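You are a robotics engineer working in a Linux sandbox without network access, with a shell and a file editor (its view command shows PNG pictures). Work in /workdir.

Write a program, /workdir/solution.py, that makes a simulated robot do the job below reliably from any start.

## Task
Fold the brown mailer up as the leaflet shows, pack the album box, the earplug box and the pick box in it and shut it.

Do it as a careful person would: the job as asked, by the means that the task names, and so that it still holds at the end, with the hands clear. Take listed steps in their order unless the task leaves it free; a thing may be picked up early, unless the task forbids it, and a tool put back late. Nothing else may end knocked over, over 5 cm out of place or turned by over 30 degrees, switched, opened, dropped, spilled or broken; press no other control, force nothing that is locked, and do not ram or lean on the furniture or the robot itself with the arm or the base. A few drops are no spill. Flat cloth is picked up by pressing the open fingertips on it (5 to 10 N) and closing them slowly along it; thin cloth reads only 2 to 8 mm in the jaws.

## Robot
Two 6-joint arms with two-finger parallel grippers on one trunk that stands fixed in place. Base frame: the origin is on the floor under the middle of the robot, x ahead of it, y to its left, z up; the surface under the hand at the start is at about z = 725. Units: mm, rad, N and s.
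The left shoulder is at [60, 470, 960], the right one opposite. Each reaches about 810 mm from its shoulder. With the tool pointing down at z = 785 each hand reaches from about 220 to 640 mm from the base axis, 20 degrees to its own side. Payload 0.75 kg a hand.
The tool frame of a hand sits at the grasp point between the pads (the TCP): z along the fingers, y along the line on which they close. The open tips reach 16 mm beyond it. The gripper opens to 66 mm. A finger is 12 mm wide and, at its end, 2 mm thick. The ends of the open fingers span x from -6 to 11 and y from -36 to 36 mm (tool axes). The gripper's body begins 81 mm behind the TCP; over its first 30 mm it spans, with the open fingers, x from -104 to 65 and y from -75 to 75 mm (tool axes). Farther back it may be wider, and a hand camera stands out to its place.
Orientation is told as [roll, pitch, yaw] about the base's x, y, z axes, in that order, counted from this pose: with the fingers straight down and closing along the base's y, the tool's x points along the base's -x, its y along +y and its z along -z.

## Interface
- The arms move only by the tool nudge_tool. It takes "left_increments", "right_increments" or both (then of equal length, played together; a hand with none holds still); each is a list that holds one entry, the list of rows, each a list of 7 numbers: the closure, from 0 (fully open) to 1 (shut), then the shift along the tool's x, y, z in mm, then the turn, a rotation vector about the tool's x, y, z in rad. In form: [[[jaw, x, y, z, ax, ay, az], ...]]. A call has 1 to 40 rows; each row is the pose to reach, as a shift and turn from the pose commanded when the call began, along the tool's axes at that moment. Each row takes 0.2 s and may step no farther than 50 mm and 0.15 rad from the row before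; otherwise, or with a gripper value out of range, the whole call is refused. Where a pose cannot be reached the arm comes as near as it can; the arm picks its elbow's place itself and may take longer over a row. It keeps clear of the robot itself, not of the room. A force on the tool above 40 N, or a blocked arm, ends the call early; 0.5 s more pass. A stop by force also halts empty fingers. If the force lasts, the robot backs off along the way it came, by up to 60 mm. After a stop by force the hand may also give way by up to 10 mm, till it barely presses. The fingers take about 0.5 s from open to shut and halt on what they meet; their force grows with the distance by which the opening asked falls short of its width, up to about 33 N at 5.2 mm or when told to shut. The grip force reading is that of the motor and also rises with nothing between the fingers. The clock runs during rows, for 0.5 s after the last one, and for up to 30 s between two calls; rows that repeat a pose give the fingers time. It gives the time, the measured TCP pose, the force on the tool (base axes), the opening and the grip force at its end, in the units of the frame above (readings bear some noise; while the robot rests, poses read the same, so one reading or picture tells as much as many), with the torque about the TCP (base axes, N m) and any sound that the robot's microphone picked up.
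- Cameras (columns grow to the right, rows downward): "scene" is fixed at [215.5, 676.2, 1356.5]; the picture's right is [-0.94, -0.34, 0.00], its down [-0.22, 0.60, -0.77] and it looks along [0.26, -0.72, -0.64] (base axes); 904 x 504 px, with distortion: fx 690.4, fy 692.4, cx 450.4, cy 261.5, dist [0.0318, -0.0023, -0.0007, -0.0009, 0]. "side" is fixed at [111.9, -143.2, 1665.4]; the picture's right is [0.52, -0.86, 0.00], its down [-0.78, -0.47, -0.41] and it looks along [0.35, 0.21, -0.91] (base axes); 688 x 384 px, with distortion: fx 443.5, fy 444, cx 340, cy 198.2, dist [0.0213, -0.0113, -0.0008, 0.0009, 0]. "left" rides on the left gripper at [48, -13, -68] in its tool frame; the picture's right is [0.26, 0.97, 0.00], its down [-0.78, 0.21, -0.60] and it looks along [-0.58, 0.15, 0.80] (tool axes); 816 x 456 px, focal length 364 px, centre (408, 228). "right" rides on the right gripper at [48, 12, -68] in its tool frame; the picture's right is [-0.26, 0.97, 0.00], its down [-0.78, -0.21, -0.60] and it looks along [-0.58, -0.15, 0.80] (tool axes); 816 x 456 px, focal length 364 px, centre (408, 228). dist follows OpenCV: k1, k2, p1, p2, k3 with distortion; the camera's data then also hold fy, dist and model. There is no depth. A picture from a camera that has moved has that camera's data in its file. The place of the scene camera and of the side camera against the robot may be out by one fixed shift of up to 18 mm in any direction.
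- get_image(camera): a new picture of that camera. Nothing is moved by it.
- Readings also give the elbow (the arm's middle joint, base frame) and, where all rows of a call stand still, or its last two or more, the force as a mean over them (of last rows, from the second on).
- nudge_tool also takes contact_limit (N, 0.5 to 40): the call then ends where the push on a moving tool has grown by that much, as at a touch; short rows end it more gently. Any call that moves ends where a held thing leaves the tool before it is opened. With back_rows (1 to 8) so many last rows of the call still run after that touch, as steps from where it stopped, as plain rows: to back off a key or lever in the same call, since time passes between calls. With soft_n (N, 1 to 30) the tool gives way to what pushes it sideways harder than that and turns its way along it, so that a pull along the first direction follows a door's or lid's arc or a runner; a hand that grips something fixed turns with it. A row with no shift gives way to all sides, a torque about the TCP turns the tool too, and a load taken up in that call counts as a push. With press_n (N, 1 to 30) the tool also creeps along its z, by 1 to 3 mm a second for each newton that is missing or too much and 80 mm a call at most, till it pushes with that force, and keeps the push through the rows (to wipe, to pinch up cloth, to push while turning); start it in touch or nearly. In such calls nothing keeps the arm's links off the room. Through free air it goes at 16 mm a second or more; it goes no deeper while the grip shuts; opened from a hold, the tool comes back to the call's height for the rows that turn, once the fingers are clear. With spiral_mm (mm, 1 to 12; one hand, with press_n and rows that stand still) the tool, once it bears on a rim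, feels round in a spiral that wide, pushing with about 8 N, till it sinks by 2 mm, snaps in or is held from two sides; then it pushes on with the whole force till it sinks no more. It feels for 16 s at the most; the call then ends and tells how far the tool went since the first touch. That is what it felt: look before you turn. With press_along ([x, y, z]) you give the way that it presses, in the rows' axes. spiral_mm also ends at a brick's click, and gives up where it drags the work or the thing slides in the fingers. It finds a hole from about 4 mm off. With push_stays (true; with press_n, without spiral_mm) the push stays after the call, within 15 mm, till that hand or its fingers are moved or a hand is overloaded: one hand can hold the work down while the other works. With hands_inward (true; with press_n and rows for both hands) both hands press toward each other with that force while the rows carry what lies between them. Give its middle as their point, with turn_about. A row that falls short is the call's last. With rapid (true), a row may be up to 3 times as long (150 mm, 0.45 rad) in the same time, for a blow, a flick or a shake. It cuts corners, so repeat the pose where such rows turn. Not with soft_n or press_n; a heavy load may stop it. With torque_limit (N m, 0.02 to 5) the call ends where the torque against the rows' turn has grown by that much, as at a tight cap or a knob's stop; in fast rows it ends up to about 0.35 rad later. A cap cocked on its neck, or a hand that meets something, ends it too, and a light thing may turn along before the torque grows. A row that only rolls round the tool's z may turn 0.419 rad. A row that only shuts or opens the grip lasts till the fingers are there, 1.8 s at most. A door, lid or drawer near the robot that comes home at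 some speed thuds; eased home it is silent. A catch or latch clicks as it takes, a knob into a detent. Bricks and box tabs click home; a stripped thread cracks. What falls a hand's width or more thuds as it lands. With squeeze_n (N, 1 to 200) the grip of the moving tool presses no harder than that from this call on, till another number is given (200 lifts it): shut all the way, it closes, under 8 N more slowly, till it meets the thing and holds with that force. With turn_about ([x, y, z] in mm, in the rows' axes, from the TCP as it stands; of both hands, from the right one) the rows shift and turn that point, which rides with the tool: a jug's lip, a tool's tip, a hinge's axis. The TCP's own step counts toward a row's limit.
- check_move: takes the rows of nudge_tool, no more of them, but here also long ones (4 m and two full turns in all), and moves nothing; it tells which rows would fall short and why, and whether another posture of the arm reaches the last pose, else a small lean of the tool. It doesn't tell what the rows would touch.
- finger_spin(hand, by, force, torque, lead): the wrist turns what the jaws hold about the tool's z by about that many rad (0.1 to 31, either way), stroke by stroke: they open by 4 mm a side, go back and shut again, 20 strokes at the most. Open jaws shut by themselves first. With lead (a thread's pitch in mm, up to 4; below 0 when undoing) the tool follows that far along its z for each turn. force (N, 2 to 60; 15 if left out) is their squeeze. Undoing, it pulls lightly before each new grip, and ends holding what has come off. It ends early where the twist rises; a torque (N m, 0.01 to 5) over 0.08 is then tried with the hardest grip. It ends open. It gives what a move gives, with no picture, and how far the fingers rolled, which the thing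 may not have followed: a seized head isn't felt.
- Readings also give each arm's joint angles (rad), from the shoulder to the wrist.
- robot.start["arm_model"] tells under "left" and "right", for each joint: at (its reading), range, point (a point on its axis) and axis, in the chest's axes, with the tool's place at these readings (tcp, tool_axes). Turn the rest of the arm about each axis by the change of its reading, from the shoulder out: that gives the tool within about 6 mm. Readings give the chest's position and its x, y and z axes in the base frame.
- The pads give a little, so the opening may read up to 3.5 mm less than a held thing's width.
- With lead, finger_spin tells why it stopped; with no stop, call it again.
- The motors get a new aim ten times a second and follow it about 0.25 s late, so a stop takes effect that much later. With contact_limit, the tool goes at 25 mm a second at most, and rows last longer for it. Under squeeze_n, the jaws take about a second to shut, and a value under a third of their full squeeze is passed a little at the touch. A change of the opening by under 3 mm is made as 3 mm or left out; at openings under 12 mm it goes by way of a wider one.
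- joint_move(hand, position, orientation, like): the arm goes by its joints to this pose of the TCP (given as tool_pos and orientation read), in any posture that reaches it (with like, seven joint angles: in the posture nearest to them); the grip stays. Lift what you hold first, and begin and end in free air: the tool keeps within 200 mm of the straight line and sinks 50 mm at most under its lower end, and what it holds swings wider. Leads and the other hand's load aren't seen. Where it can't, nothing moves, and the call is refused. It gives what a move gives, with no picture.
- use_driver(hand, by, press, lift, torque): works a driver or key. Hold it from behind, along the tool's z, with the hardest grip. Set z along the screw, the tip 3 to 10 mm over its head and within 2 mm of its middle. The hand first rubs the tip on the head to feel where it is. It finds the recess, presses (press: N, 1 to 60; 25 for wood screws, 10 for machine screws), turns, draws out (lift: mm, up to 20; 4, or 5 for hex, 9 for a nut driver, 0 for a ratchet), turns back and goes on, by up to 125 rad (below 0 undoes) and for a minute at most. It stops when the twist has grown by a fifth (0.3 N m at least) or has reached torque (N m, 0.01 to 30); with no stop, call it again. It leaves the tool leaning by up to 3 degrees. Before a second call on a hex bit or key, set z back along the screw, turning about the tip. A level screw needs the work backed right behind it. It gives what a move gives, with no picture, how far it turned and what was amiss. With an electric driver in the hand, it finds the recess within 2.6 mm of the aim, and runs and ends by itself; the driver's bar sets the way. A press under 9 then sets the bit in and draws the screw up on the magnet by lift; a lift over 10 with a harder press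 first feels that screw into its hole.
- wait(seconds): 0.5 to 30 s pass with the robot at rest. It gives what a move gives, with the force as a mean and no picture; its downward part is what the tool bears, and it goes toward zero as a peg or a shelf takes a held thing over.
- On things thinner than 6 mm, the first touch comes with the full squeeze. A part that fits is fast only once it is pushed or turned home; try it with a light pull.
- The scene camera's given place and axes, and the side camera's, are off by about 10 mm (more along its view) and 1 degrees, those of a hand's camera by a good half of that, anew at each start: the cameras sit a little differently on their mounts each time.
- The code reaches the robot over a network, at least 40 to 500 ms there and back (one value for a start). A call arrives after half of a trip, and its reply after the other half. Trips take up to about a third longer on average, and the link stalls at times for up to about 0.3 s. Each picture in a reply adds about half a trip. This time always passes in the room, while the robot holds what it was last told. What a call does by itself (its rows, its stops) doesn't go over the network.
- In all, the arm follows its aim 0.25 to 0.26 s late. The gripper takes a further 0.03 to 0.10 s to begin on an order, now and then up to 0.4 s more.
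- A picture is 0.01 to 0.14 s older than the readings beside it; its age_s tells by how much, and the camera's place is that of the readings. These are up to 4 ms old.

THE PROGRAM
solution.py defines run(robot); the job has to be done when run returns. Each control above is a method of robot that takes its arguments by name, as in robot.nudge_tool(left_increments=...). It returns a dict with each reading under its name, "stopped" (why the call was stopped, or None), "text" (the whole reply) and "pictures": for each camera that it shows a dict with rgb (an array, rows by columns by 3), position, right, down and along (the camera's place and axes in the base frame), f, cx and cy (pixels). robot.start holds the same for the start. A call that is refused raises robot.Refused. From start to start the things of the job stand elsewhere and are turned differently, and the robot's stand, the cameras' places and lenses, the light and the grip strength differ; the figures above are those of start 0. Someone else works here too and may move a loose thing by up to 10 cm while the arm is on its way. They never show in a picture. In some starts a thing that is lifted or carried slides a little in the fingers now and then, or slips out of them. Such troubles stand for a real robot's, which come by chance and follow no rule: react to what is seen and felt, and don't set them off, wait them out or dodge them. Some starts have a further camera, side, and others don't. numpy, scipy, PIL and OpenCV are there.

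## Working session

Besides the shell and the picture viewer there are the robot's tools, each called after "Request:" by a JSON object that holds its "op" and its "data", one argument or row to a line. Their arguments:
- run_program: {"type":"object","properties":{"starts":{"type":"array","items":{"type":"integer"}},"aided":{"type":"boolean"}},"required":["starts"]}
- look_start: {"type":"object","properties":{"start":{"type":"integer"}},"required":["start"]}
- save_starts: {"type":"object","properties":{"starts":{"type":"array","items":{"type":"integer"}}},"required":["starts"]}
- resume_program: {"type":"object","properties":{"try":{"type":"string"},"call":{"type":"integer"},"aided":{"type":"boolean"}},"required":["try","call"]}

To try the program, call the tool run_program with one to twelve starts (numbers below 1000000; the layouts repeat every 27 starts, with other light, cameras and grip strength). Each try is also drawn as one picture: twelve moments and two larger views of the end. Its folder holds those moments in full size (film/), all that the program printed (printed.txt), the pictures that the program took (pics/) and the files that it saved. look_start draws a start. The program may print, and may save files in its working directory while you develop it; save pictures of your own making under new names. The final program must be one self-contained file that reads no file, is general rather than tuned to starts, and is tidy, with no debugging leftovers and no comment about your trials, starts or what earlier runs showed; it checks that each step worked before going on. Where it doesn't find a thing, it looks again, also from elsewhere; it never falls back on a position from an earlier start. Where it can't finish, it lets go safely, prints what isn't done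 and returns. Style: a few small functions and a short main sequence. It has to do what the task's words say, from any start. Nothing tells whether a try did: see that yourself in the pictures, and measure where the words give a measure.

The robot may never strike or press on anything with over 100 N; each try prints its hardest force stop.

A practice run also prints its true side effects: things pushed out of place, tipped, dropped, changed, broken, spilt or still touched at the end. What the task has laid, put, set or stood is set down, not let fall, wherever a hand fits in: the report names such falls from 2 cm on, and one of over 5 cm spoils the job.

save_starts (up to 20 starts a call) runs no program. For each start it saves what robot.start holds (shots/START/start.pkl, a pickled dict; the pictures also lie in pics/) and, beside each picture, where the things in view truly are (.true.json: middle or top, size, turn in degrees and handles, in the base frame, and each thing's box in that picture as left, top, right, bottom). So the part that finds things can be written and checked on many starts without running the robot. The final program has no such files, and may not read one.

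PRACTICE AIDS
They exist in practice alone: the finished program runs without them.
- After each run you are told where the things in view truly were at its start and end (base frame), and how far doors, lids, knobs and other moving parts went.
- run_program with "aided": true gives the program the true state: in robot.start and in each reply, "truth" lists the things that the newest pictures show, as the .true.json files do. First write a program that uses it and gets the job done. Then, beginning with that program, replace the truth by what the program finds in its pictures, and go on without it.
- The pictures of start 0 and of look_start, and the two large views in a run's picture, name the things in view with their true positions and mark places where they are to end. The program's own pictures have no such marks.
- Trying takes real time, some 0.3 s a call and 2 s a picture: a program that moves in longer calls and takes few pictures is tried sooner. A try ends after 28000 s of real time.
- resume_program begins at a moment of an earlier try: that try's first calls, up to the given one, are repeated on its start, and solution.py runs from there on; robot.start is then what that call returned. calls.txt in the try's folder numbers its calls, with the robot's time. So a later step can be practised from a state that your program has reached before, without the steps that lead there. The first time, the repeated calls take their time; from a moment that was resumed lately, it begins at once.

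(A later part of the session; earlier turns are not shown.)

Request:
{"op": "run_program", "data": {
  "starts": [6,10,12,15,17,18,19,20,22,23,24,26],
  "aided": true
}}

```text
start 6: the program ran to its end; ended at 1216 s after 505 calls; force stops 0; side effects: none; picture: runs/050_start6/film.png
truly, at the start (base frame, mm): brown mailer middle [258.0, 11.0, 726.0], turned -104.0 degrees; album box middle [429.0, 307.0, 733.0], turned 13.0 degrees; brown mailer inside top [262.0, 10.0, 728.0], turned -104.0 degrees; earplug box middle [367.0, -262.0, 733.0], turned -153.0 degrees; pick box middle [529.0, 148.0, 733.0], turned 62.0 degrees; brown mailer right back ear middle [313.0, -108.0, 726.0], turned to 0.0 degrees (shut 90.0, open 0.0); brown mailer right lid wing middle [395.0, -125.0, 726.0], turned to 0.0 degrees (shut 90.0, open 0.0); brown mailer back wall middle [340.0, -10.0, 726.0], turned to -0.0 degrees (shut 90.0, open 0.0); brown mailer right outer wall middle [228.0, -104.0, 726.0], turned to -0.0 degrees (shut 90.0, open 0.0); brown mailer right wall top middle [219.0, -142.0, 726.0], turned to -0.0 degrees (shut 90.0, open 0.0); brown mailer lid middle [420.0, -30.0, 726.0], turned to -0.0 degrees (shut 90.0, open 0.0); brown mailer right inner wall middle [209.0, -178.0, 726.0], turned to -0.0 degrees (shut 90.0, open 0.0); brown mailer tuck flap middle [497.0, -50.0, 726.0], turned to -0.0 degrees (shut 90.0, open 0.0); brown mailer left inner wall middle [306.0, 201.0, 726.0], turned to -0.0 degrees (shut 90.0, open 0.0); brown mailer left wall top middle [297.0, 164.0, 726.0], turned to -0.0 degrees (shut 90.0, open 0.0); brown mailer right front ear middle [152.0, -66.0, 726.0], turned to -0.0 degrees (shut 90.0, open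 0.0)
truly, at the end (base frame, mm): brown mailer middle [375.0, 2.0, 726.0], turned -90.0 degrees; album box middle [497.0, 302.0, 733.0], turned 0.0 degrees; brown mailer inside top [379.0, 2.0, 728.0], turned -90.0 degrees; earplug box middle [510.0, -301.0, 733.0], turned 0.0 degrees; pick box middle [608.0, 333.0, 733.0], turned 0.0 degrees; brown mailer left front ear middle [347.0, 83.0, 761.0], turned to 85.9 degrees (shut 90.0, open 0.0); brown mailer left lid wing middle [449.0, 99.0, 841.0], turned to -0.8 degrees (shut 90.0, open 0.0); brown mailer left back ear middle [411.0, 85.0, 764.0], turned to 82.0 degrees (shut 90.0, open 0.0); brown mailer left outer wall middle [375.0, 121.0, 727.0], turned to 0.6 degrees (shut 90.0, open 0.0); brown mailer front wall middle [325.0, 2.0, 762.0], turned to 88.7 degrees (shut 90.0, open 0.0); brown mailer left wall top middle [375.0, 160.0, 727.0], turned to 0.9 degrees (shut 90.0, open 0.0); brown mailer right inner wall middle [374.0, -190.0, 744.0], turned to -0.4 degrees (shut 90.0, open 0.0); brown mailer right lid wing middle [448.0, -96.0, 841.0], turned to 0.0 degrees (shut 90.0, open 0.0); brown mailer lid middle [449.0, 2.0, 842.0], turned to 1.4 degrees (shut 90.0, open 0.0); brown mailer left inner wall middle [375.0, 197.0, 729.0], turned to 0.8 degrees (shut 90.0, open 0.0); brown mailer tuck flap middle [464.0, 2.0, 920.0], turned to 0.4 degrees (shut 90.0, open 0.0)
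truly, parts that move: brown mailer right back ear turns from 90 (shut) to 0 (open) degrees: 0 at the start, -61.4 to 144.2 on the way, 80.8 at the end; brown mailer right lid wing turns from 90 (shut) to 0 (open) degrees: 0 at the start, 0 to 0.1 on the way, 0 at the end; brown mailer back wall turns from 90 (shut) to 0 (open) degrees: -0 at the start, -0 to 158.5 on the way, 77.3 at the end; brown mailer right outer wall turns from 90 (shut) to 0 (open) degrees: -0 at the start, -5.1 to 3.1 on the way, 0.3 at the end; brown mailer right wall top turns from 90 (shut) to 0 (open) degrees: -0 at the start, -0 to 25.2 on the way, 24 at the end; brown mailer lid turns from 90 (shut) to 0 (open) degrees: -0 at the start, -1.1 to 10.9 on the way, 1.4 at the end; brown mailer right inner wall turns from 90 (shut) to 0 (open) degrees: -0 at the start, -1.3 to 8.6 on the way, -0.4 at the end; brown mailer tuck flap turns from 90 (shut) to 0 (open) degrees: -0 at the start, -0 to 0.6 on the way, 0.4 at the end
stand_walls: these creases did not stay folded: ['front']
roll_right: these creases did not stay folded: [('outer', -1)]
roll_right: these creases did not stay folded: [('outer', -1)]
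roll_right: these creases did not stay folded: [('outer', -1)]
roll_right: these creases did not stay folded: [('outer', -1)]
Not done: roll_right, bend_lid, roll_left, pack, fold_left_wing, shut, press_seams
cpu 63

start 10: the program ran to its end; ended at 1063 s after 459 calls; force stops 0; side effects: none; picture: runs/050_start10/film.png
truly, at the start (base frame, mm): brown mailer middle [272.0, -11.0, 726.0], turned -89.0 degrees; album box middle [497.0, 229.0, 733.0], turned 68.0 degrees; brown mailer inside top [276.0, -11.0, 728.0], turned -89.0 degrees; earplug box middle [408.0, -244.0, 733.0], turned -63.0 degrees; pick box middle [388.0, 264.0, 733.0], turned 67.0 degrees; brown mailer right back ear middle [357.0, -111.0, 726.0], turned to 0.0 degrees (shut 90.0, open 0.0); brown mailer right outer wall middle [274.0, -130.0, 726.0], turned to -0.0 degrees (shut 90.0, open 0.0); brown mailer right wall top middle [275.0, -169.0, 726.0], turned to -0.0 degrees (shut 90.0, open 0.0); brown mailer right inner wall middle [276.0, -207.0, 726.0], turned to -0.0 degrees (shut 90.0, open 0.0); brown mailer right lid wing middle [440.0, -106.0, 726.0], turned to 0.0 degrees (shut 90.0, open 0.0); brown mailer back wall middle [357.0, -9.0, 726.0], turned to -0.0 degrees (shut 90.0, open 0.0); brown mailer right front ear middle [191.0, -114.0, 726.0], turned to -0.0 degrees (shut 90.0, open 0.0); brown mailer left inner wall middle [269.0, 185.0, 726.0], turned to -0.0 degrees (shut 90.0, open 0.0); brown mailer left wall top middle [270.0, 147.0, 726.0], turned to -0.0 degrees (shut 90.0, open 0.0); brown mailer left back ear middle [354.0, 92.0, 726.0], turned to 0.0 degrees (shut 90.0, open 0.0); brown mailer lid middle [440.0, -8.0, 726.0],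 turned to -0.0 degrees (shut 90.0, open 0.0)
truly, at the end (base frame, mm): brown mailer middle [375.0, 3.0, 726.0], turned -90.0 degrees; album box middle [501.0, 303.0, 733.0], turned 0.0 degrees; brown mailer inside top [379.0, 3.0, 728.0], turned -90.0 degrees; earplug box middle [512.0, -298.0, 733.0], turned 1.0 degrees; pick box middle [610.0, 335.0, 733.0], turned 0.0 degrees; brown mailer left front ear middle [347.0, 84.0, 761.0], turned to 86.4 degrees (shut 90.0, open 0.0); brown mailer left lid wing middle [452.0, 101.0, 840.0], turned to -0.9 degrees (shut 90.0, open 0.0); brown mailer left back ear middle [411.0, 86.0, 765.0], turned to 81.6 degrees (shut 90.0, open 0.0); brown mailer left outer wall middle [375.0, 122.0, 727.0], turned to 0.6 degrees (shut 90.0, open 0.0); brown mailer front wall middle [325.0, 3.0, 762.0], turned to 88.7 degrees (shut 90.0, open 0.0); brown mailer left wall top middle [375.0, 161.0, 727.0], turned to 0.5 degrees (shut 90.0, open 0.0); brown mailer right inner wall middle [376.0, -186.0, 749.0], turned to 0.1 degrees (shut 90.0, open 0.0); brown mailer right lid wing middle [453.0, -95.0, 840.0], turned to 0.1 degrees (shut 90.0, open 0.0); brown mailer lid middle [453.0, 3.0, 842.0], turned to -0.3 degrees (shut 90.0, open 0.0); brown mailer left inner wall middle [375.0, 199.0, 728.0], turned to 0.5 degrees (shut 90.0, open 0.0); brown mailer tuck flap middle [472.0, 3.0, 918.0], turned to 0.3 degrees (shut 90.0, open 0.0)
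truly, parts that move: brown mailer right back ear turns from 90 (shut) to 0 (open) degrees: 0 at the start, -57.1 to 146.7 on the way, 82 at the end; brown mailer right outer wall turns from 90 (shut) to 0 (open) degrees: -0 at the start, -4.4 to 3.8 on the way, 0.1 at the end; brown mailer right wall top turns from 90 (shut) to 0 (open) degrees: -0 at the start, -0 to 32.3 on the way, 27.2 at the end; brown mailer right inner wall turns from 90 (shut) to 0 (open) degrees: -0 at the start, -0.8 to 9.7 on the way, 0.1 at the end; brown mailer right lid wing turns from 90 (shut) to 0 (open) degrees: 0 at the start, 0 to 0.1 on the way, 0.1 at the end; brown mailer back wall turns from 90 (shut) to 0 (open) degrees: -0 at the start, -0 to 157.1 on the way, 76.3 at the end; brown mailer right front ear turns from 90 (shut) to 0 (open) degrees: -0 at the start, -31.8 to 10 on the way, 7.2 at the end; brown mailer left inner wall turns from 90 (shut) to 0 (open) degrees: -0 at the start, -0 to 1.3 on the way, 0.5 at the end
roll_right: these creases did not stay folded: [('outer', -1)]
roll_right: these creases did not stay folded: [('outer', -1)]
roll_right: these creases did not stay folded: [('outer', -1)]
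roll_right: these creases did not stay folded: [('outer', -1)]
Not done: roll_right, bend_lid, roll_left, pack, fold_left_wing, shut, press_seams
cpu 59

start 12: the program ran to its end; ended at 1013 s after 436 calls; force stops 0; side effects: none; picture: runs/050_start12/film.png
truly, at the start (base frame, mm): brown mailer middle [279.0, -118.0, 726.0], turned -83.0 degrees; album box middle [374.0, 161.0, 733.0], turned -38.0 degrees; brown mailer inside top [283.0, -117.0, 728.0], turned -83.0 degrees; earplug box middle [487.0, -287.0, 733.0], turned -139.0 degrees; pick box middle [494.0, 123.0, 733.0], turned -74.0 degrees; brown mailer right back ear middle [374.0, -208.0, 726.0], turned to 0.0 degrees (shut 90.0, open 0.0); brown mailer right outer wall middle [294.0, -236.0, 726.0], turned to -0.0 degrees (shut 90.0, open 0.0); brown mailer right wall top middle [299.0, -274.0, 726.0], turned to -0.0 degrees (shut 90.0, open 0.0); brown mailer right lid wing middle [456.0, -194.0, 726.0], turned to 0.0 degrees (shut 90.0, open 0.0); brown mailer right inner wall middle [303.0, -312.0, 726.0], turned to -0.0 degrees (shut 90.0, open 0.0); brown mailer back wall middle [363.0, -107.0, 726.0], turned to -0.0 degrees (shut 90.0, open 0.0); brown mailer right front ear middle [209.0, -229.0, 726.0], turned to -0.0 degrees (shut 90.0, open 0.0); brown mailer lid middle [445.0, -97.0, 726.0], turned to -0.0 degrees (shut 90.0, open 0.0); brown mailer left inner wall middle [254.0, 77.0, 726.0], turned to -0.0 degrees (shut 90.0, open 0.0); brown mailer left wall top middle [259.0, 39.0, 726.0], turned to -0.0 degrees (shut 90.0, open 0.0); brown mailer left back ear middle [348.0, -6.0, 726.0], turned to 0.0 degrees (shut 90.0, open 0.0)
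truly, at the end (base frame, mm): brown mailer middle [374.0, -4.0, 726.0], turned -90.0 degrees; album box middle [511.0, 246.0, 733.0], turned -1.0 degrees; brown mailer inside top [378.0, -4.0, 728.0], turned -90.0 degrees; earplug box middle [487.0, -287.0, 733.0], turned -139.0 degrees; pick box middle [611.0, 243.0, 733.0], turned -1.0 degrees; brown mailer left front ear middle [326.0, 98.0, 760.0], turned to 1.8 degrees (shut 90.0, open 0.0); brown mailer left lid wing middle [450.0, 94.0, 841.0], turned to -0.9 degrees (shut 90.0, open 0.0); brown mailer left back ear middle [410.0, 78.0, 764.0], turned to 83.9 degrees (shut 90.0, open 0.0); brown mailer left outer wall middle [375.0, 115.0, 727.0], turned to 0.6 degrees (shut 90.0, open 0.0); brown mailer front wall middle [324.0, -3.0, 762.0], turned to 88.5 degrees (shut 90.0, open 0.0); brown mailer left wall top middle [375.0, 154.0, 727.0], turned to 0.9 degrees (shut 90.0, open 0.0); brown mailer right inner wall middle [373.0, -196.0, 743.0], turned to -0.5 degrees (shut 90.0, open 0.0); brown mailer right lid wing middle [449.0, -102.0, 841.0], turned to 0.1 degrees (shut 90.0, open 0.0); brown mailer lid middle [450.0, -4.0, 842.0], turned to -0.2 degrees (shut 90.0, open 0.0); brown mailer left inner wall middle [375.0, 192.0, 729.0], turned to 1.0 degrees (shut 90.0, open 0.0); brown mailer tuck flap middle [467.0, -4.0, 919.0], turned to 0.4 degrees (shut 90.0, open 0.0)
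truly, parts that move: brown mailer right back ear turns from 90 (shut) to 0 (open) degrees: 0 at the start, -63.9 to 145.4 on the way, 81.1 at the end; brown mailer right outer wall turns from 90 (shut) to 0 (open) degrees: -0 at the start, -3.8 to 3.2 on the way, 1.1 at the end; brown mailer right wall top turns from 90 (shut) to 0 (open) degrees: -0 at the start, -0 to 24 on the way, 23.5 at the end; brown mailer right lid wing turns from 90 (shut) to 0 (open) degrees: 0 at the start, 0 to 0.2 on the way, 0.1 at the end; brown mailer right inner wall turns from 90 (shut) to 0 (open) degrees: -0 at the start, -0.8 to 10.1 on the way, -0.5 at the end; brown mailer back wall turns from 90 (shut) to 0 (open) degrees: -0 at the start, -0 to 159.2 on the way, 77.2 at the end; brown mailer right front ear turns from 90 (shut) to 0 (open) degrees: -0 at the start, -32.9 to 5.6 on the way, 0.9 at the end; brown mailer lid turns from 90 (shut) to 0 (open) degrees: -0 at the start, -1.1 to 9.1 on the way, -0.2 at the end
roll_right: these creases did not stay folded: [('outer', -1)]
roll_right: these creases did not stay folded: [('outer', -1)]
roll_right: these creases did not stay folded: [('outer', -1)]
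roll_right: these creases did not stay folded: [('outer', -1)]
Not done: roll_right, bend_lid, roll_left, pack, fold_left_wing, shut, press_seams
cpu 50

start 15: the program ran to its end; ended at 1466 s after 621 calls; force stops 0; side effects: none; picture: runs/050_start15/film.png
truly, at the start (base frame, mm): brown mailer middle [346.0, 27.0, 726.0], turned -59.0 degrees; album box middle [385.0, 282.0, 733.0], turned -138.0 degrees; brown mailer inside top [349.0, 29.0, 728.0], turned -59.0 degrees; earplug box middle [555.0, -245.0, 733.0], turned 52.0 degrees; pick box middle [558.0, 311.0, 733.0], turned 97.0 degrees; brown mailer right wall top middle [428.0, -108.0, 726.0], turned to -0.0 degrees (shut 90.0, open 0.0); brown mailer right inner wall middle [448.0, -140.0, 726.0], turned to -0.0 degrees (shut 90.0, open 0.0); brown mailer right outer wall middle [408.0, -74.0, 726.0], turned to -0.0 degrees (shut 90.0, open 0.0); brown mailer right front ear middle [328.0, -102.0, 726.0], turned to -0.0 degrees (shut 90.0, open 0.0); brown mailer right back ear middle [470.0, -16.0, 726.0], turned to 0.0 degrees (shut 90.0, open 0.0); brown mailer front wall middle [274.0, -16.0, 726.0], turned to 0.0 degrees (shut 90.0, open 0.0); brown mailer left lid wing middle [437.0, 197.0, 726.0], turned to 0.0 degrees (shut 90.0, open 0.0); brown mailer left back ear middle [364.0, 157.0, 726.0], turned to 0.0 degrees (shut 90.0, open 0.0); brown mailer back wall middle [418.0, 71.0, 726.0], turned to -0.0 degrees (shut 90.0, open 0.0); brown mailer right lid wing middle [539.0, 30.0, 726.0], turned to 0.0 degrees (shut 90.0, open 0.0); brown mailer lid middle [489.0, 114.0, 726.0], turned to -0.0 degrees (shut 90.0, open 0.0)
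truly, at the end (base frame, mm): brown mailer middle [368.0, 3.0, 726.0], turned -88.0 degrees; album box middle [373.0, 4.0, 768.0], turned 93.0 degrees; brown mailer inside top [372.0, 3.0, 728.0], turned -88.0 degrees; earplug box middle [375.0, 4.0, 736.0], turned 3.0 degrees; pick box middle [371.0, 4.0, 752.0], turned -177.0 degrees; brown mailer right wall top middle [371.0, -77.0, 798.0], turned to 79.0 degrees (shut 90.0, open 0.0); brown mailer right front ear middle [344.0, -78.0, 760.0], turned to 89.4 degrees (shut 90.0, open 0.0); brown mailer right outer wall middle [371.0, -81.0, 762.0], turned to 89.7 degrees (shut 90.0, open 0.0); brown mailer right inner wall middle [371.0, -73.0, 764.0], turned to 100.3 degrees (shut 90.0, open 0.0); brown mailer right lid wing middle [453.0, -92.0, 839.0], turned to 0.0 degrees (shut 90.0, open 0.0); brown mailer right back ear middle [409.0, -76.0, 765.0], turned to 89.3 degrees (shut 90.0, open 0.0); brown mailer left lid wing middle [422.0, 87.0, 846.0], turned to 68.7 degrees (shut 90.0, open 0.0); brown mailer front wall middle [319.0, 1.0, 762.0], turned to 90.1 degrees (shut 90.0, open 0.0); brown mailer left wall top middle [364.0, 83.0, 798.0], turned to 86.6 degrees (shut 90.0, open 0.0); brown mailer lid middle [449.0, 6.0, 840.0], turned to 1.0 degrees (shut 90.0, open 0.0); brown mailer tuck flap middle [470.0, 7.0, 917.0], turned to 0.4 degrees (shut 90.0, open 0.0)
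truly, parts that move: brown mailer right wall top turns from 90 (shut) to 0 (open) degrees: -0 at the start, -0 to 93.2 on the way, 79 at the end; brown mailer right inner wall turns from 90 (shut) to 0 (open) degrees: -0 at the start, -0.1 to 110.5 on the way, 100.3 at the end; brown mailer right outer wall turns from 90 (shut) to 0 (open) degrees: -0 at the start, -0.1 to 90.3 on the way, 89.7 at the end; brown mailer right front ear turns from 90 (shut) to 0 (open) degrees: -0 at the start, -39.4 to 153.8 on the way, 89.4 at the end; brown mailer right back ear turns from 90 (shut) to 0 (open) degrees: 0 at the start, -69 to 145.5 on the way, 89.3 at the end; brown mailer front wall turns from 90 (shut) to 0 (open) degrees: 0 at the start, 0 to 152 on the way, 90.1 at the end; brown mailer left lid wing turns from 90 (shut) to 0 (open) degrees: 0 at the start, -3.6 to 117 on the way, 68.7 at the end; brown mailer left back ear turns from 90 (shut) to 0 (open) degrees: 0 at the start, -69 to 151 on the way, 89.3 at the end
fold_left_wing: these creases did not stay folded: [('wing', 1)]
fold_left_wing: these creases did not stay folded: [('wing', 1)]
fold_left_wing: these creases did not stay folded: [('wing', 1)]
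fold_left_wing: these creases did not stay folded: [('wing', 1)]
Not done: fold_left_wing, shut, press_seams
cpu 65

start 17: the program ran to its end; ended at 1697 s after 658 calls; force stops 1, the hardest at 40 N; side effects: none; picture: runs/050_start17/film.png
truly, at the start (base frame, mm): brown mailer middle [342.0, -4.0, 726.0], turned -115.0 degrees; album box middle [549.0, 107.0, 733.0], turned 143.0 degrees; brown mailer inside top [346.0, -6.0, 728.0], turned -115.0 degrees; earplug box middle [322.0, -308.0, 733.0], turned -155.0 degrees; pick box middle [516.0, 249.0, 733.0], turned 1.0 degrees; brown mailer left inner wall middle [424.0, 174.0, 726.0], turned to -0.0 degrees (shut 90.0, open 0.0); brown mailer left wall top middle [408.0, 139.0, 726.0], turned to -0.0 degrees (shut 90.0, open 0.0); brown mailer left outer wall middle [392.0, 104.0, 726.0], turned to -0.0 degrees (shut 90.0, open 0.0); brown mailer left front ear middle [309.0, 123.0, 726.0], turned to -0.0 degrees (shut 90.0, open 0.0); brown mailer left back ear middle [460.0, 54.0, 726.0], turned to 0.0 degrees (shut 90.0, open 0.0); brown mailer right outer wall middle [293.0, -112.0, 726.0], turned to -0.0 degrees (shut 90.0, open 0.0); brown mailer right back ear middle [375.0, -131.0, 726.0], turned to 0.0 degrees (shut 90.0, open 0.0); brown mailer right wall top middle [276.0, -147.0, 726.0], turned to -0.0 degrees (shut 90.0, open 0.0); brown mailer right inner wall middle [261.0, -182.0, 726.0], turned to -0.0 degrees (shut 90.0, open 0.0); brown mailer right front ear middle [225.0, -61.0, 726.0], turned to -0.0 degrees (shut 90.0, open 0.0); brown mailer right lid wing middle [453.0, -162.0, 726.0], turned to 0.0 degrees (shut 90.0, open 0.0)
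truly, at the end (base frame, mm): brown mailer left wall top middle [378.0, 77.0, 798.0], turned to 90.3 degrees (shut 90.0, open 0.0); brown mailer right wall top middle [379.0, -83.0, 798.0], turned to 90.3 degrees (shut 90.0, open 0.0); brown mailer left outer wall middle [378.0, 81.0, 762.0], turned to 89.6 degrees (shut 90.0, open 0.0); brown mailer right outer wall middle [379.0, -86.0, 762.0], turned to 89.6 degrees (shut 90.0, open 0.0); brown mailer left lid wing middle [381.0, 70.0, 770.0], turned to 88.2 degrees (shut 90.0, open 0.0); brown mailer right lid wing middle [382.0, -76.0, 770.0], turned to 88.2 degrees (shut 90.0, open 0.0); brown mailer left inner wall middle [378.0, 74.0, 763.0], turned to 90.1 degrees (shut 90.0, open 0.0); brown mailer right inner wall middle [379.0, -80.0, 763.0], turned to 90.1 degrees (shut 90.0, open 0.0); brown mailer lid middle [379.0, -3.0, 796.0], turned to 91.4 degrees (shut 90.0, open 0.0); brown mailer tuck flap middle [332.0, -3.0, 763.0], turned to 88.2 degrees (shut 90.0, open 0.0); brown mailer front wall middle [329.0, -3.0, 762.0], turned to 90.0 degrees (shut 90.0, open 0.0); brown mailer back wall middle [427.0, -2.0, 762.0], turned to 90.3 degrees (shut 90.0, open 0.0); mailer leaflet middle [740.0, -60.0, 858.0], turned -92.0 degrees
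truly, parts that move: brown mailer left inner wall turns from 90 (shut) to 0 (open) degrees: -0 at the start, -0 to 109.1 on the way, 90.1 at the end; brown mailer left wall top turns from 90 (shut) to 0 (open) degrees: -0 at the start, -0 to 98.1 on the way, 90.3 at the end; brown mailer left outer wall turns from 90 (shut) to 0 (open) degrees: -0 at the start, -1 to 90.3 on the way, 89.6 at the end; brown mailer left front ear turns from 90 (shut) to 0 (open) degrees: -0 at the start, -33 to 150.3 on the way, 89.4 at the end; brown mailer left back ear turns from 90 (shut) to 0 (open) degrees: 0 at the start, -63.6 to 145.9 on the way, 89.4 at the end; brown mailer right outer wall turns from 90 (shut) to 0 (open) degrees: -0 at the start, -0.1 to 90.3 on the way, 89.6 at the end; brown mailer right back ear turns from 90 (shut) to 0 (open) degrees: 0 at the start, -63.6 to 138.8 on the way, 89.4 at the end; brown mailer right wall top turns from 90 (shut) to 0 (open) degrees: -0 at the start, -0 to 96.8 on the way, 90.3 at the end
243 attempt/wrapped/lift_front/lift_wall/prise_ear STOP stopped in row 7 (left hand): the force on the tool passed its limit a
lift_front: stopped in row 7 (left hand): the force on the tool passed its limit at 40 N (the readings are from after the stop); the commanded pose is now the measured one
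The mailer is folded, packed and shut.
cpu 68

start 18: the program ran to its end; ended at 1332 s after 583 calls; force stops 0; side effects: none; picture: runs/050_start18/film.png
truly, at the start (base frame, mm): brown mailer middle [270.0, 165.0, 726.0], turned -120.0 degrees; album box middle [513.0, 287.0, 733.0], turned 134.0 degrees; brown mailer inside top [273.0, 163.0, 728.0], turned -120.0 degrees; earplug box middle [456.0, -138.0, 733.0], turned 172.0 degrees; pick box middle [451.0, 414.0, 733.0], turned 158.0 degrees; brown mailer right lid wing middle [364.0, -4.0, 726.0], turned to 0.0 degrees (shut 90.0, open 0.0); brown mailer right back ear middle [290.0, 35.0, 726.0], turned to 0.0 degrees (shut 90.0, open 0.0); brown mailer lid middle [414.0, 80.0, 726.0], turned to -0.0 degrees (shut 90.0, open 0.0); brown mailer back wall middle [343.0, 122.0, 726.0], turned to -0.0 degrees (shut 90.0, open 0.0); brown mailer tuck flap middle [482.0, 40.0, 726.0], turned to -0.0 degrees (shut 90.0, open 0.0); brown mailer right outer wall middle [210.0, 62.0, 726.0], turned to -0.0 degrees (shut 90.0, open 0.0); brown mailer right wall top middle [190.0, 28.0, 726.0], turned to -0.0 degrees (shut 90.0, open 0.0); brown mailer right inner wall middle [171.0, -4.0, 726.0], turned to -0.0 degrees (shut 90.0, open 0.0); brown mailer left lid wing middle [463.0, 165.0, 726.0], turned to 0.0 degrees (shut 90.0, open 0.0); brown mailer left back ear middle [393.0, 210.0, 726.0], turned to 0.0 degrees (shut 90.0, open 0.0); brown mailer left inner wall middle [369.0, 333.0, 726.0], turned to -0.0 degrees (shut 90.0, open 0.0)
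truly, at the end (base frame, mm): brown mailer left wall top middle [367.0, 82.0, 798.0], turned to 89.8 degrees (shut 90.0, open 0.0); brown mailer right wall top middle [368.0, -78.0, 798.0], turned to 89.7 degrees (shut 90.0, open 0.0); brown mailer right outer wall middle [368.0, -81.0, 762.0], turned to 89.6 degrees (shut 90.0, open 0.0); brown mailer left outer wall middle [367.0, 86.0, 762.0], turned to 89.6 degrees (shut 90.0, open 0.0); brown mailer left lid wing middle [370.0, 75.0, 770.0], turned to 88.2 degrees (shut 90.0, open 0.0); brown mailer right lid wing middle [371.0, -70.0, 770.0], turned to 88.2 degrees (shut 90.0, open 0.0); brown mailer right inner wall middle [368.0, -75.0, 763.0], turned to 90.6 degrees (shut 90.0, open 0.0); brown mailer left inner wall middle [367.0, 79.0, 763.0], turned to 90.5 degrees (shut 90.0, open 0.0); brown mailer lid middle [368.0, 2.0, 795.0], turned to 91.5 degrees (shut 90.0, open 0.0); brown mailer tuck flap middle [321.0, 2.0, 761.0], turned to 88.2 degrees (shut 90.0, open 0.0); brown mailer front wall middle [318.0, 2.0, 762.0], turned to 89.3 degrees (shut 90.0, open 0.0); brown mailer back wall middle [416.0, 3.0, 762.0], turned to 91.0 degrees (shut 90.0, open 0.0); mailer leaflet middle [694.0, 100.0, 858.0], turned -90.0 degrees
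truly, parts that move: brown mailer right lid wing turns from 90 (shut) to 0 (open) degrees: 0 at the start, -0.1 to 99.7 on the way, 88.2 at the end; brown mailer right back ear turns from 90 (shut) to 0 (open) degrees: 0 at the start, -59.6 to 142 on the way, 89.4 at the end; brown mailer lid turns from 90 (shut) to 0 (open) degrees: -0 at the start, -40.2 to 91.5 on the way, 91.5 at the end; brown mailer back wall turns from 90 (shut) to 0 (open) degrees: -0 at the start, -0 to 157.9 on the way, 91 at the end; brown mailer tuck flap turns from 90 (shut) to 0 (open) degrees: -0 at the start, -0.9 to 120.4 on the way, 88.2 at the end; brown mailer right outer wall turns from 90 (shut) to 0 (open) degrees: -0 at the start, -0.1 to 90.3 on the way, 89.6 at the end; brown mailer right wall top turns from 90 (shut) to 0 (open) degrees: -0 at the start, -0 to 96.9 on the way, 89.7 at the end; brown mailer right inner wall turns from 90 (shut) to 0 (open) degrees: -0 at the start, -0.1 to 110.1 on the way, 90.6 at the end
The mailer is folded, packed and shut.
cpu 61

start 19: the program ran to its end; ended at 1445 s after 546 calls; force stops 0; side effects: none; picture: runs/050_start19/film.png
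truly, at the start (base frame, mm): brown mailer middle [319.0, 53.0, 726.0], turned -101.0 degrees; album box middle [266.0, 335.0, 733.0], turned 117.0 degrees; brown mailer inside top [323.0, 52.0, 728.0], turned -101.0 degrees; earplug box middle [577.0, -120.0, 733.0], turned -7.0 degrees; pick box middle [515.0, 278.0, 733.0], turned 67.0 degrees; brown mailer right outer wall middle [297.0, -64.0, 726.0], turned to -0.0 degrees (shut 90.0, open 0.0); brown mailer right wall top middle [289.0, -102.0, 726.0], turned to -0.0 degrees (shut 90.0, open 0.0); brown mailer right front ear middle [219.0, -31.0, 726.0], turned to -0.0 degrees (shut 90.0, open 0.0); brown mailer right back ear middle [381.0, -63.0, 726.0], turned to 0.0 degrees (shut 90.0, open 0.0); brown mailer right inner wall middle [282.0, -139.0, 726.0], turned to -0.0 degrees (shut 90.0, open 0.0); brown mailer front wall middle [237.0, 69.0, 726.0], turned to 0.0 degrees (shut 90.0, open 0.0); brown mailer back wall middle [403.0, 36.0, 726.0], turned to -0.0 degrees (shut 90.0, open 0.0); brown mailer right lid wing middle [464.0, -75.0, 726.0], turned to 0.0 degrees (shut 90.0, open 0.0); brown mailer left inner wall middle [357.0, 245.0, 726.0], turned to -0.0 degrees (shut 90.0, open 0.0); brown mailer left wall top middle [350.0, 208.0, 726.0], turned to -0.0 degrees (shut 90.0, open 0.0); brown mailer lid middle [484.0, 20.0, 726.0], turned to -0.0 degrees (shut 90.0, open 0.0)
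truly, at the end (base frame, mm): brown mailer left wall top middle [377.0, 76.0, 798.0], turned to 90.3 degrees (shut 90.0, open 0.0); brown mailer right wall top middle [369.0, -84.0, 798.0], turned to 89.5 degrees (shut 90.0, open 0.0); brown mailer left outer wall middle [377.0, 80.0, 762.0], turned to 89.6 degrees (shut 90.0, open 0.0); brown mailer left lid wing middle [379.0, 69.0, 770.0], turned to 88.2 degrees (shut 90.0, open 0.0); brown mailer right outer wall middle [369.0, -87.0, 762.0], turned to 89.6 degrees (shut 90.0, open 0.0); brown mailer left inner wall middle [377.0, 73.0, 763.0], turned to 90.0 degrees (shut 90.0, open 0.0); brown mailer right lid wing middle [372.0, -76.0, 770.0], turned to 88.2 degrees (shut 90.0, open 0.0); brown mailer right inner wall middle [369.0, -80.0, 763.0], turned to 90.8 degrees (shut 90.0, open 0.0); brown mailer lid middle [373.0, -4.0, 796.0], turned to 91.5 degrees (shut 90.0, open 0.0); brown mailer tuck flap middle [327.0, -1.0, 762.0], turned to 88.2 degrees (shut 90.0, open 0.0); brown mailer front wall middle [324.0, -1.0, 762.0], turned to 89.5 degrees (shut 90.0, open 0.0); brown mailer back wall middle [421.0, -6.0, 762.0], turned to 90.9 degrees (shut 90.0, open 0.0); mailer leaflet middle [744.0, 50.0, 858.0], turned -90.0 degrees
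truly, parts that move: brown mailer right outer wall turns from 90 (shut) to 0 (open) degrees: -0 at the start, -0.1 to 90.3 on the way, 89.6 at the end; brown mailer right wall top turns from 90 (shut) to 0 (open) degrees: -0 at the start, -0 to 96.3 on the way, 89.5 at the end; brown mailer right front ear turns from 90 (shut) to 0 (open) degrees: -0 at the start, -32.7 to 154 on the way, 89.4 at the end; brown mailer right back ear turns from 90 (shut) to 0 (open) degrees: 0 at the start, -61.5 to 141.2 on the way, 89.4 at the end; brown mailer right inner wall turns from 90 (shut) to 0 (open) degrees: -0 at the start, -0.1 to 109.2 on the way, 90.8 at the end; brown mailer front wall turns from 90 (shut) to 0 (open) degrees: 0 at the start, 0 to 150.1 on the way, 89.5 at the end; brown mailer back wall turns from 90 (shut) to 0 (open) degrees: -0 at the start, -0 to 158.5 on the way, 90.9 at the end; brown mailer right lid wing turns from 90 (shut) to 0 (open) degrees: 0 at the start, 0 to 99.9 on the way, 88.2 at the end
The mailer is folded, packed and shut.
cpu 60

start 20: the program ran to its end; ended at 1533 s after 684 calls; force stops 1, the hardest at 40 N; side effects: none; picture: runs/050_start20/film.png
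truly, at the start (base frame, mm): brown mailer middle [350.0, 4.0, 726.0], turned -113.0 degrees; album box middle [485.0, 286.0, 733.0], turned 143.0 degrees; brown mailer inside top [354.0, 2.0, 728.0], turned -113.0 degrees; earplug box middle [388.0, -256.0, 733.0], turned 32.0 degrees; pick box middle [617.0, 286.0, 733.0], turned 99.0 degrees; brown mailer right front ear middle [234.0, -56.0, 726.0], turned to -0.0 degrees (shut 90.0, open 0.0); brown mailer right outer wall middle [303.0, -105.0, 726.0], turned to -0.0 degrees (shut 90.0, open 0.0); brown mailer right wall top middle [288.0, -141.0, 726.0], turned to -0.0 degrees (shut 90.0, open 0.0); brown mailer front wall middle [273.0, 37.0, 726.0], turned to 0.0 degrees (shut 90.0, open 0.0); brown mailer right inner wall middle [273.0, -176.0, 726.0], turned to -0.0 degrees (shut 90.0, open 0.0); brown mailer right back ear middle [386.0, -122.0, 726.0], turned to 0.0 degrees (shut 90.0, open 0.0); brown mailer left inner wall middle [428.0, 184.0, 726.0], turned to -0.0 degrees (shut 90.0, open 0.0); brown mailer left wall top middle [413.0, 149.0, 726.0], turned to -0.0 degrees (shut 90.0, open 0.0); brown mailer left front ear middle [314.0, 130.0, 726.0], turned to -0.0 degrees (shut 90.0, open 0.0); brown mailer left outer wall middle [397.0, 113.0, 726.0], turned to -0.0 degrees (shut 90.0, open 0.0); brown mailer back wall middle [428.0, -30.0, 726.0], turned to -0.0 degrees (shut 90.0, open 0.0)
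truly, at the end (base frame, mm): brown mailer middle [394.0, -76.0, 726.0], turned -124.0 degrees; album box middle [391.0, -83.0, 768.0], turned 60.0 degrees; earplug box middle [389.0, -77.0, 736.0], turned 148.0 degrees; pick box middle [389.0, -78.0, 752.0], turned 149.0 degrees; brown mailer right lid wing middle [361.0, -162.0, 838.0], turned to 45.7 degrees (shut 90.0, open 0.0); brown mailer right wall top middle [350.0, -143.0, 797.0], turned to 94.7 degrees (shut 90.0, open 0.0); brown mailer tuck flap middle [392.0, -74.0, 881.0], turned to 92.4 degrees (shut 90.0, open 0.0); brown mailer lid middle [426.0, -97.0, 844.0], turned to 13.4 degrees (shut 90.0, open 0.0); brown mailer right outer wall middle [348.0, -145.0, 762.0], turned to 89.6 degrees (shut 90.0, open 0.0); brown mailer right inner wall middle [352.0, -139.0, 762.0], turned to 84.7 degrees (shut 90.0, open 0.0); brown mailer left lid wing middle [455.0, -15.0, 837.0], turned to 61.5 degrees (shut 90.0, open 0.0); brown mailer left wall top middle [439.0, -9.0, 797.0], turned to 94.5 degrees (shut 90.0, open 0.0); brown mailer left outer wall middle [441.0, -7.0, 762.0], turned to 89.6 degrees (shut 90.0, open 0.0); brown mailer back wall middle [435.0, -103.0, 762.0], turned to 89.8 degrees (shut 90.0, open 0.0); brown mailer left front ear middle [416.0, 6.0, 760.0], turned to 89.4 degrees (shut 90.0, open 0.0); brown mailer left inner wall middle [437.0, -12.0, 762.0], turned to 84.9 degrees (shut 90.0, open 0.0)
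truly, parts that move: brown mailer right front ear turns from 90 (shut) to 0 (open) degrees: -0 at the start, -30.7 to 151.7 on the way, 89.4 at the end; brown mailer right outer wall turns from 90 (shut) to 0 (open) degrees: -0 at the start, -0.1 to 90.4 on the way, 89.6 at the end; brown mailer right wall top turns from 90 (shut) to 0 (open) degrees: -0 at the start, -0 to 98.1 on the way, 94.7 at the end; brown mailer front wall turns from 90 (shut) to 0 (open) degrees: 0 at the start, 0 to 149.6 on the way, 90 at the end; brown mailer right inner wall turns from 90 (shut) to 0 (open) degrees: -0 at the start, -0.1 to 109.6 on the way, 84.7 at the end; brown mailer right back ear turns from 90 (shut) to 0 (open) degrees: 0 at the start, -61.1 to 142.5 on the way, 89.4 at the end; brown mailer left inner wall turns from 90 (shut) to 0 (open) degrees: -0 at the start, -0 to 109 on the way, 84.9 at the end; brown mailer left wall top turns from 90 (shut) to 0 (open) degrees: -0 at the start, -0 to 98.1 on the way, 94.5 at the end
stand_walls: these creases did not stay folded: ['front']
608 attempt/wrapped/shut/press_top STOP stopped in row 2 (left hand): the force on the tool passed its limit a
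shut: stopped in row 2 (left hand): the force on the tool passed its limit at 40 N (the readings are from after the stop) (hand on the other arm); the commanded pose is now the measured one
shut: left hand out of reach, approached as far as the arm can
shut: left hand out of reach, approached as far as the arm can
shut: left hand out of reach, approached as far as the arm can
Not done: shut, press_seams
cpu 101

start 22: the program ran to its end; ended at 1104 s after 489 calls; force stops 0; side effects: none; picture: runs/050_start22/film.png
truly, at the start (base frame, mm): brown mailer middle [244.0, 59.0, 726.0], turned -66.0 degrees; album box middle [347.0, 314.0, 733.0], turned 10.0 degrees; brown mailer inside top [248.0, 60.0, 728.0], turned -66.0 degrees; earplug box middle [512.0, -115.0, 733.0], turned 37.0 degrees; pick box middle [581.0, 259.0, 733.0], turned 0.0 degrees; brown mailer right wall top middle [308.0, -86.0, 726.0], turned to -0.0 degrees (shut 90.0, open 0.0); brown mailer right outer wall middle [292.0, -50.0, 726.0], turned to -0.0 degrees (shut 90.0, open 0.0); brown mailer right back ear middle [361.0, -1.0, 726.0], turned to 0.0 degrees (shut 90.0, open 0.0); brown mailer right inner wall middle [323.0, -120.0, 726.0], turned to -0.0 degrees (shut 90.0, open 0.0); brown mailer right lid wing middle [436.0, 36.0, 726.0], turned to 0.0 degrees (shut 90.0, open 0.0); brown mailer right front ear middle [209.0, -68.0, 726.0], turned to -0.0 degrees (shut 90.0, open 0.0); brown mailer back wall middle [322.0, 93.0, 726.0], turned to -0.0 degrees (shut 90.0, open 0.0); brown mailer left lid wing middle [357.0, 215.0, 726.0], turned to 0.0 degrees (shut 90.0, open 0.0); brown mailer lid middle [397.0, 126.0, 726.0], turned to -0.0 degrees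 (shut 90.0, open 0.0); brown mailer front wall middle [167.0, 25.0, 726.0], turned to 0.0 degrees (shut 90.0, open 0.0); brown mailer left back ear middle [279.0, 185.0, 726.0], turned to 0.0 degrees (shut 90.0, open 0.0)
truly, at the end (base frame, mm): brown mailer middle [381.0, -4.0, 726.0], turned -91.0 degrees; album box middle [506.0, 300.0, 733.0], turned 29.0 degrees; brown mailer inside top [385.0, -4.0, 728.0], turned -91.0 degrees; earplug box middle [508.0, -304.0, 733.0], turned -1.0 degrees; pick box middle [581.0, 259.0, 733.0], turned 0.0 degrees; brown mailer right wall top middle [379.0, -84.0, 798.0], turned to 86.2 degrees (shut 90.0, open 0.0); brown mailer right front ear middle [352.0, -83.0, 760.0], turned to 89.4 degrees (shut 90.0, open 0.0); brown mailer right lid wing middle [448.0, -103.0, 840.0], turned to 0.1 degrees (shut 90.0, open 0.0); brown mailer right outer wall middle [379.0, -87.0, 762.0], turned to 89.6 degrees (shut 90.0, open 0.0); brown mailer right inner wall middle [379.0, -80.0, 763.0], turned to 93.2 degrees (shut 90.0, open 0.0); brown mailer right back ear middle [407.0, -84.0, 761.0], turned to 89.4 degrees (shut 90.0, open 0.0); brown mailer front wall middle [332.0, -3.0, 762.0], turned to 90.5 degrees (shut 90.0, open 0.0); brown mailer lid middle [450.0, -5.0, 841.0], turned to -23.4 degrees (shut 90.0, open 0.0); brown mailer left inner wall middle [385.0, 189.0, 742.0], turned to -0.7 degrees (shut 90.0, open 0.0); brown mailer left lid wing middle [452.0, 93.0, 840.0], turned to -0.8 degrees (shut 90.0, open 0.0); brown mailer back wall middle [430.0, -5.0, 762.0], turned to 89.2 degrees (shut 90.0, open 0.0)
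truly, parts that move: brown mailer right wall top turns from 90 (shut) to 0 (open) degrees: -0 at the start, -0 to 98 on the way, 86.2 at the end; brown mailer right outer wall turns from 90 (shut) to 0 (open) degrees: -0 at the start, -0.1 to 90.3 on the way, 89.6 at the end; brown mailer right back ear turns from 90 (shut) to 0 (open) degrees: 0 at the start, -55 to 145 on the way, 89.4 at the end; brown mailer right inner wall turns from 90 (shut) to 0 (open) degrees: -0 at the start, -0 to 109.5 on the way, 93.2 at the end; brown mailer right lid wing turns from 90 (shut) to 0 (open) degrees: 0 at the start, 0 to 0.1 on the way, 0.1 at the end; brown mailer right front ear turns from 90 (shut) to 0 (open) degrees: -0 at the start, -26.2 to 153.3 on the way, 89.4 at the end; brown mailer back wall turns from 90 (shut) to 0 (open) degrees: -0 at the start, -0 to 156.5 on the way, 89.2 at the end; brown mailer left lid wing turns from 90 (shut) to 0 (open) degrees: 0 at the start, -1.3 to 0.6 on the way, -0.8 at the end
roll_left: these creases did not stay folded: [('outer', 1)]
roll_left: these creases did not stay folded: [('outer', 1)]
roll_left: these creases did not stay folded: [('outer', 1)]
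roll_left: these creases did not stay folded: [('outer', 1)]
Not done: roll_left, pack, fold_left_wing, shut, press_seams
cpu 58

start 23: the program ran to its end; ended at 1067 s after 448 calls; force stops 0; side effects: none; picture: runs/050_start23/film.png
truly, at the start (base frame, mm): brown mailer middle [305.0, 31.0, 726.0], turned -74.0 degrees; album box middle [365.0, 315.0, 733.0], turned -32.0 degrees; brown mailer inside top [309.0, 32.0, 728.0], turned -74.0 degrees; earplug box middle [660.0, -288.0, 733.0], turned 11.0 degrees; pick box middle [475.0, 279.0, 733.0], turned 113.0 degrees; brown mailer left back ear middle [357.0, 151.0, 726.0], turned to 0.0 degrees (shut 90.0, open 0.0); brown mailer left lid wing middle [438.0, 171.0, 726.0], turned to 0.0 degrees (shut 90.0, open 0.0); brown mailer left wall top middle [262.0, 183.0, 726.0], turned to -0.0 degrees (shut 90.0, open 0.0); brown mailer left outer wall middle [272.0, 145.0, 726.0], turned to -0.0 degrees (shut 90.0, open 0.0); brown mailer left inner wall middle [251.0, 219.0, 726.0], turned to -0.0 degrees (shut 90.0, open 0.0); brown mailer back wall middle [386.0, 54.0, 726.0], turned to -0.0 degrees (shut 90.0, open 0.0); brown mailer lid middle [466.0, 77.0, 726.0], turned to -0.0 degrees (shut 90.0, open 0.0); brown mailer left front ear middle [197.0, 106.0, 726.0], turned to -0.0 degrees (shut 90.0, open 0.0); brown mailer tuck flap middle [542.0, 99.0, 726.0], turned to -0.0 degrees (shut 90.0, open 0.0); brown mailer right front ear middle [253.0, -89.0, 726.0], turned to -0.0 degrees (shut 90.0, open 0.0); brown mailer right outer wall middle [338.0, -83.0, 726.0], turned to -0.0 degrees (shut 90.0, open 0.0)
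truly, at the end (base frame, mm): brown mailer middle [374.0, 5.0, 726.0], turned -90.0 degrees; album box middle [501.0, 303.0, 733.0], turned 30.0 degrees; brown mailer inside top [378.0, 5.0, 728.0], turned -90.0 degrees; earplug box middle [660.0, -288.0, 733.0], turned 11.0 degrees; pick box middle [610.0, 334.0, 733.0], turned -179.0 degrees; brown mailer left front ear middle [344.0, 87.0, 761.0], turned to 84.3 degrees (shut 90.0, open 0.0); brown mailer left lid wing middle [447.0, 104.0, 841.0], turned to -0.8 degrees (shut 90.0, open 0.0); brown mailer left back ear middle [408.0, 88.0, 764.0], turned to 82.2 degrees (shut 90.0, open 0.0); brown mailer left outer wall middle [373.0, 124.0, 727.0], turned to 0.5 degrees (shut 90.0, open 0.0); brown mailer front wall middle [324.0, 5.0, 762.0], turned to 88.5 degrees (shut 90.0, open 0.0); brown mailer left wall top middle [372.0, 163.0, 727.0], turned to 0.8 degrees (shut 90.0, open 0.0); brown mailer lid middle [448.0, 6.0, 842.0], turned to -0.0 degrees (shut 90.0, open 0.0); brown mailer right inner wall middle [375.0, -185.0, 746.0], turned to 0.0 degrees (shut 90.0, open 0.0); brown mailer right lid wing middle [448.0, -92.0, 841.0], turned to 0.1 degrees (shut 90.0, open 0.0); brown mailer left inner wall middle [372.0, 201.0, 728.0], turned to 0.7 degrees (shut 90.0, open 0.0); brown mailer tuck flap middle [464.0, 6.0, 920.0], turned to 0.4 degrees (shut 90.0, open 0.0)
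truly, parts that move: brown mailer left back ear turns from 90 (shut) to 0 (open) degrees: 0 at the start, -69.2 to 147.3 on the way, 82.2 at the end; brown mailer left lid wing turns from 90 (shut) to 0 (open) degrees: 0 at the start, -4 to 1.5 on the way, -0.8 at the end; brown mailer left wall top turns from 90 (shut) to 0 (open) degrees: -0 at the start, -0 to 1.3 on the way, 0.8 at the end; brown mailer left outer wall turns from 90 (shut) to 0 (open) degrees: -0 at the start, -0.9 to 4.8 on the way, 0.5 at the end; brown mailer left inner wall turns from 90 (shut) to 0 (open) degrees: -0 at the start, -0 to 1.3 on the way, 0.7 at the end; brown mailer back wall turns from 90 (shut) to 0 (open) degrees: -0 at the start, -0 to 160.6 on the way, 77.8 at the end; brown mailer lid turns from 90 (shut) to 0 (open) degrees: -0 at the start, -1.2 to 9.2 on the way, -0 at the end; brown mailer left front ear turns from 90 (shut) to 0 (open) degrees: -0 at the start, -31.7 to 153.3 on the way, 84.3 at the end
roll_right: these creases did not stay folded: [('outer', -1)]
roll_right: these creases did not stay folded: [('outer', -1)]
roll_right: these creases did not stay folded: [('outer', -1)]
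roll_right: these creases did not stay folded: [('outer', -1)]
Not done: roll_right, bend_lid, roll_left, pack, fold_left_wing, shut, press_seams
cpu 60

start 24: the program ran to its end; ended at 1443 s after 602 calls; force stops 0; side effects: none; picture: runs/050_start24/film.png
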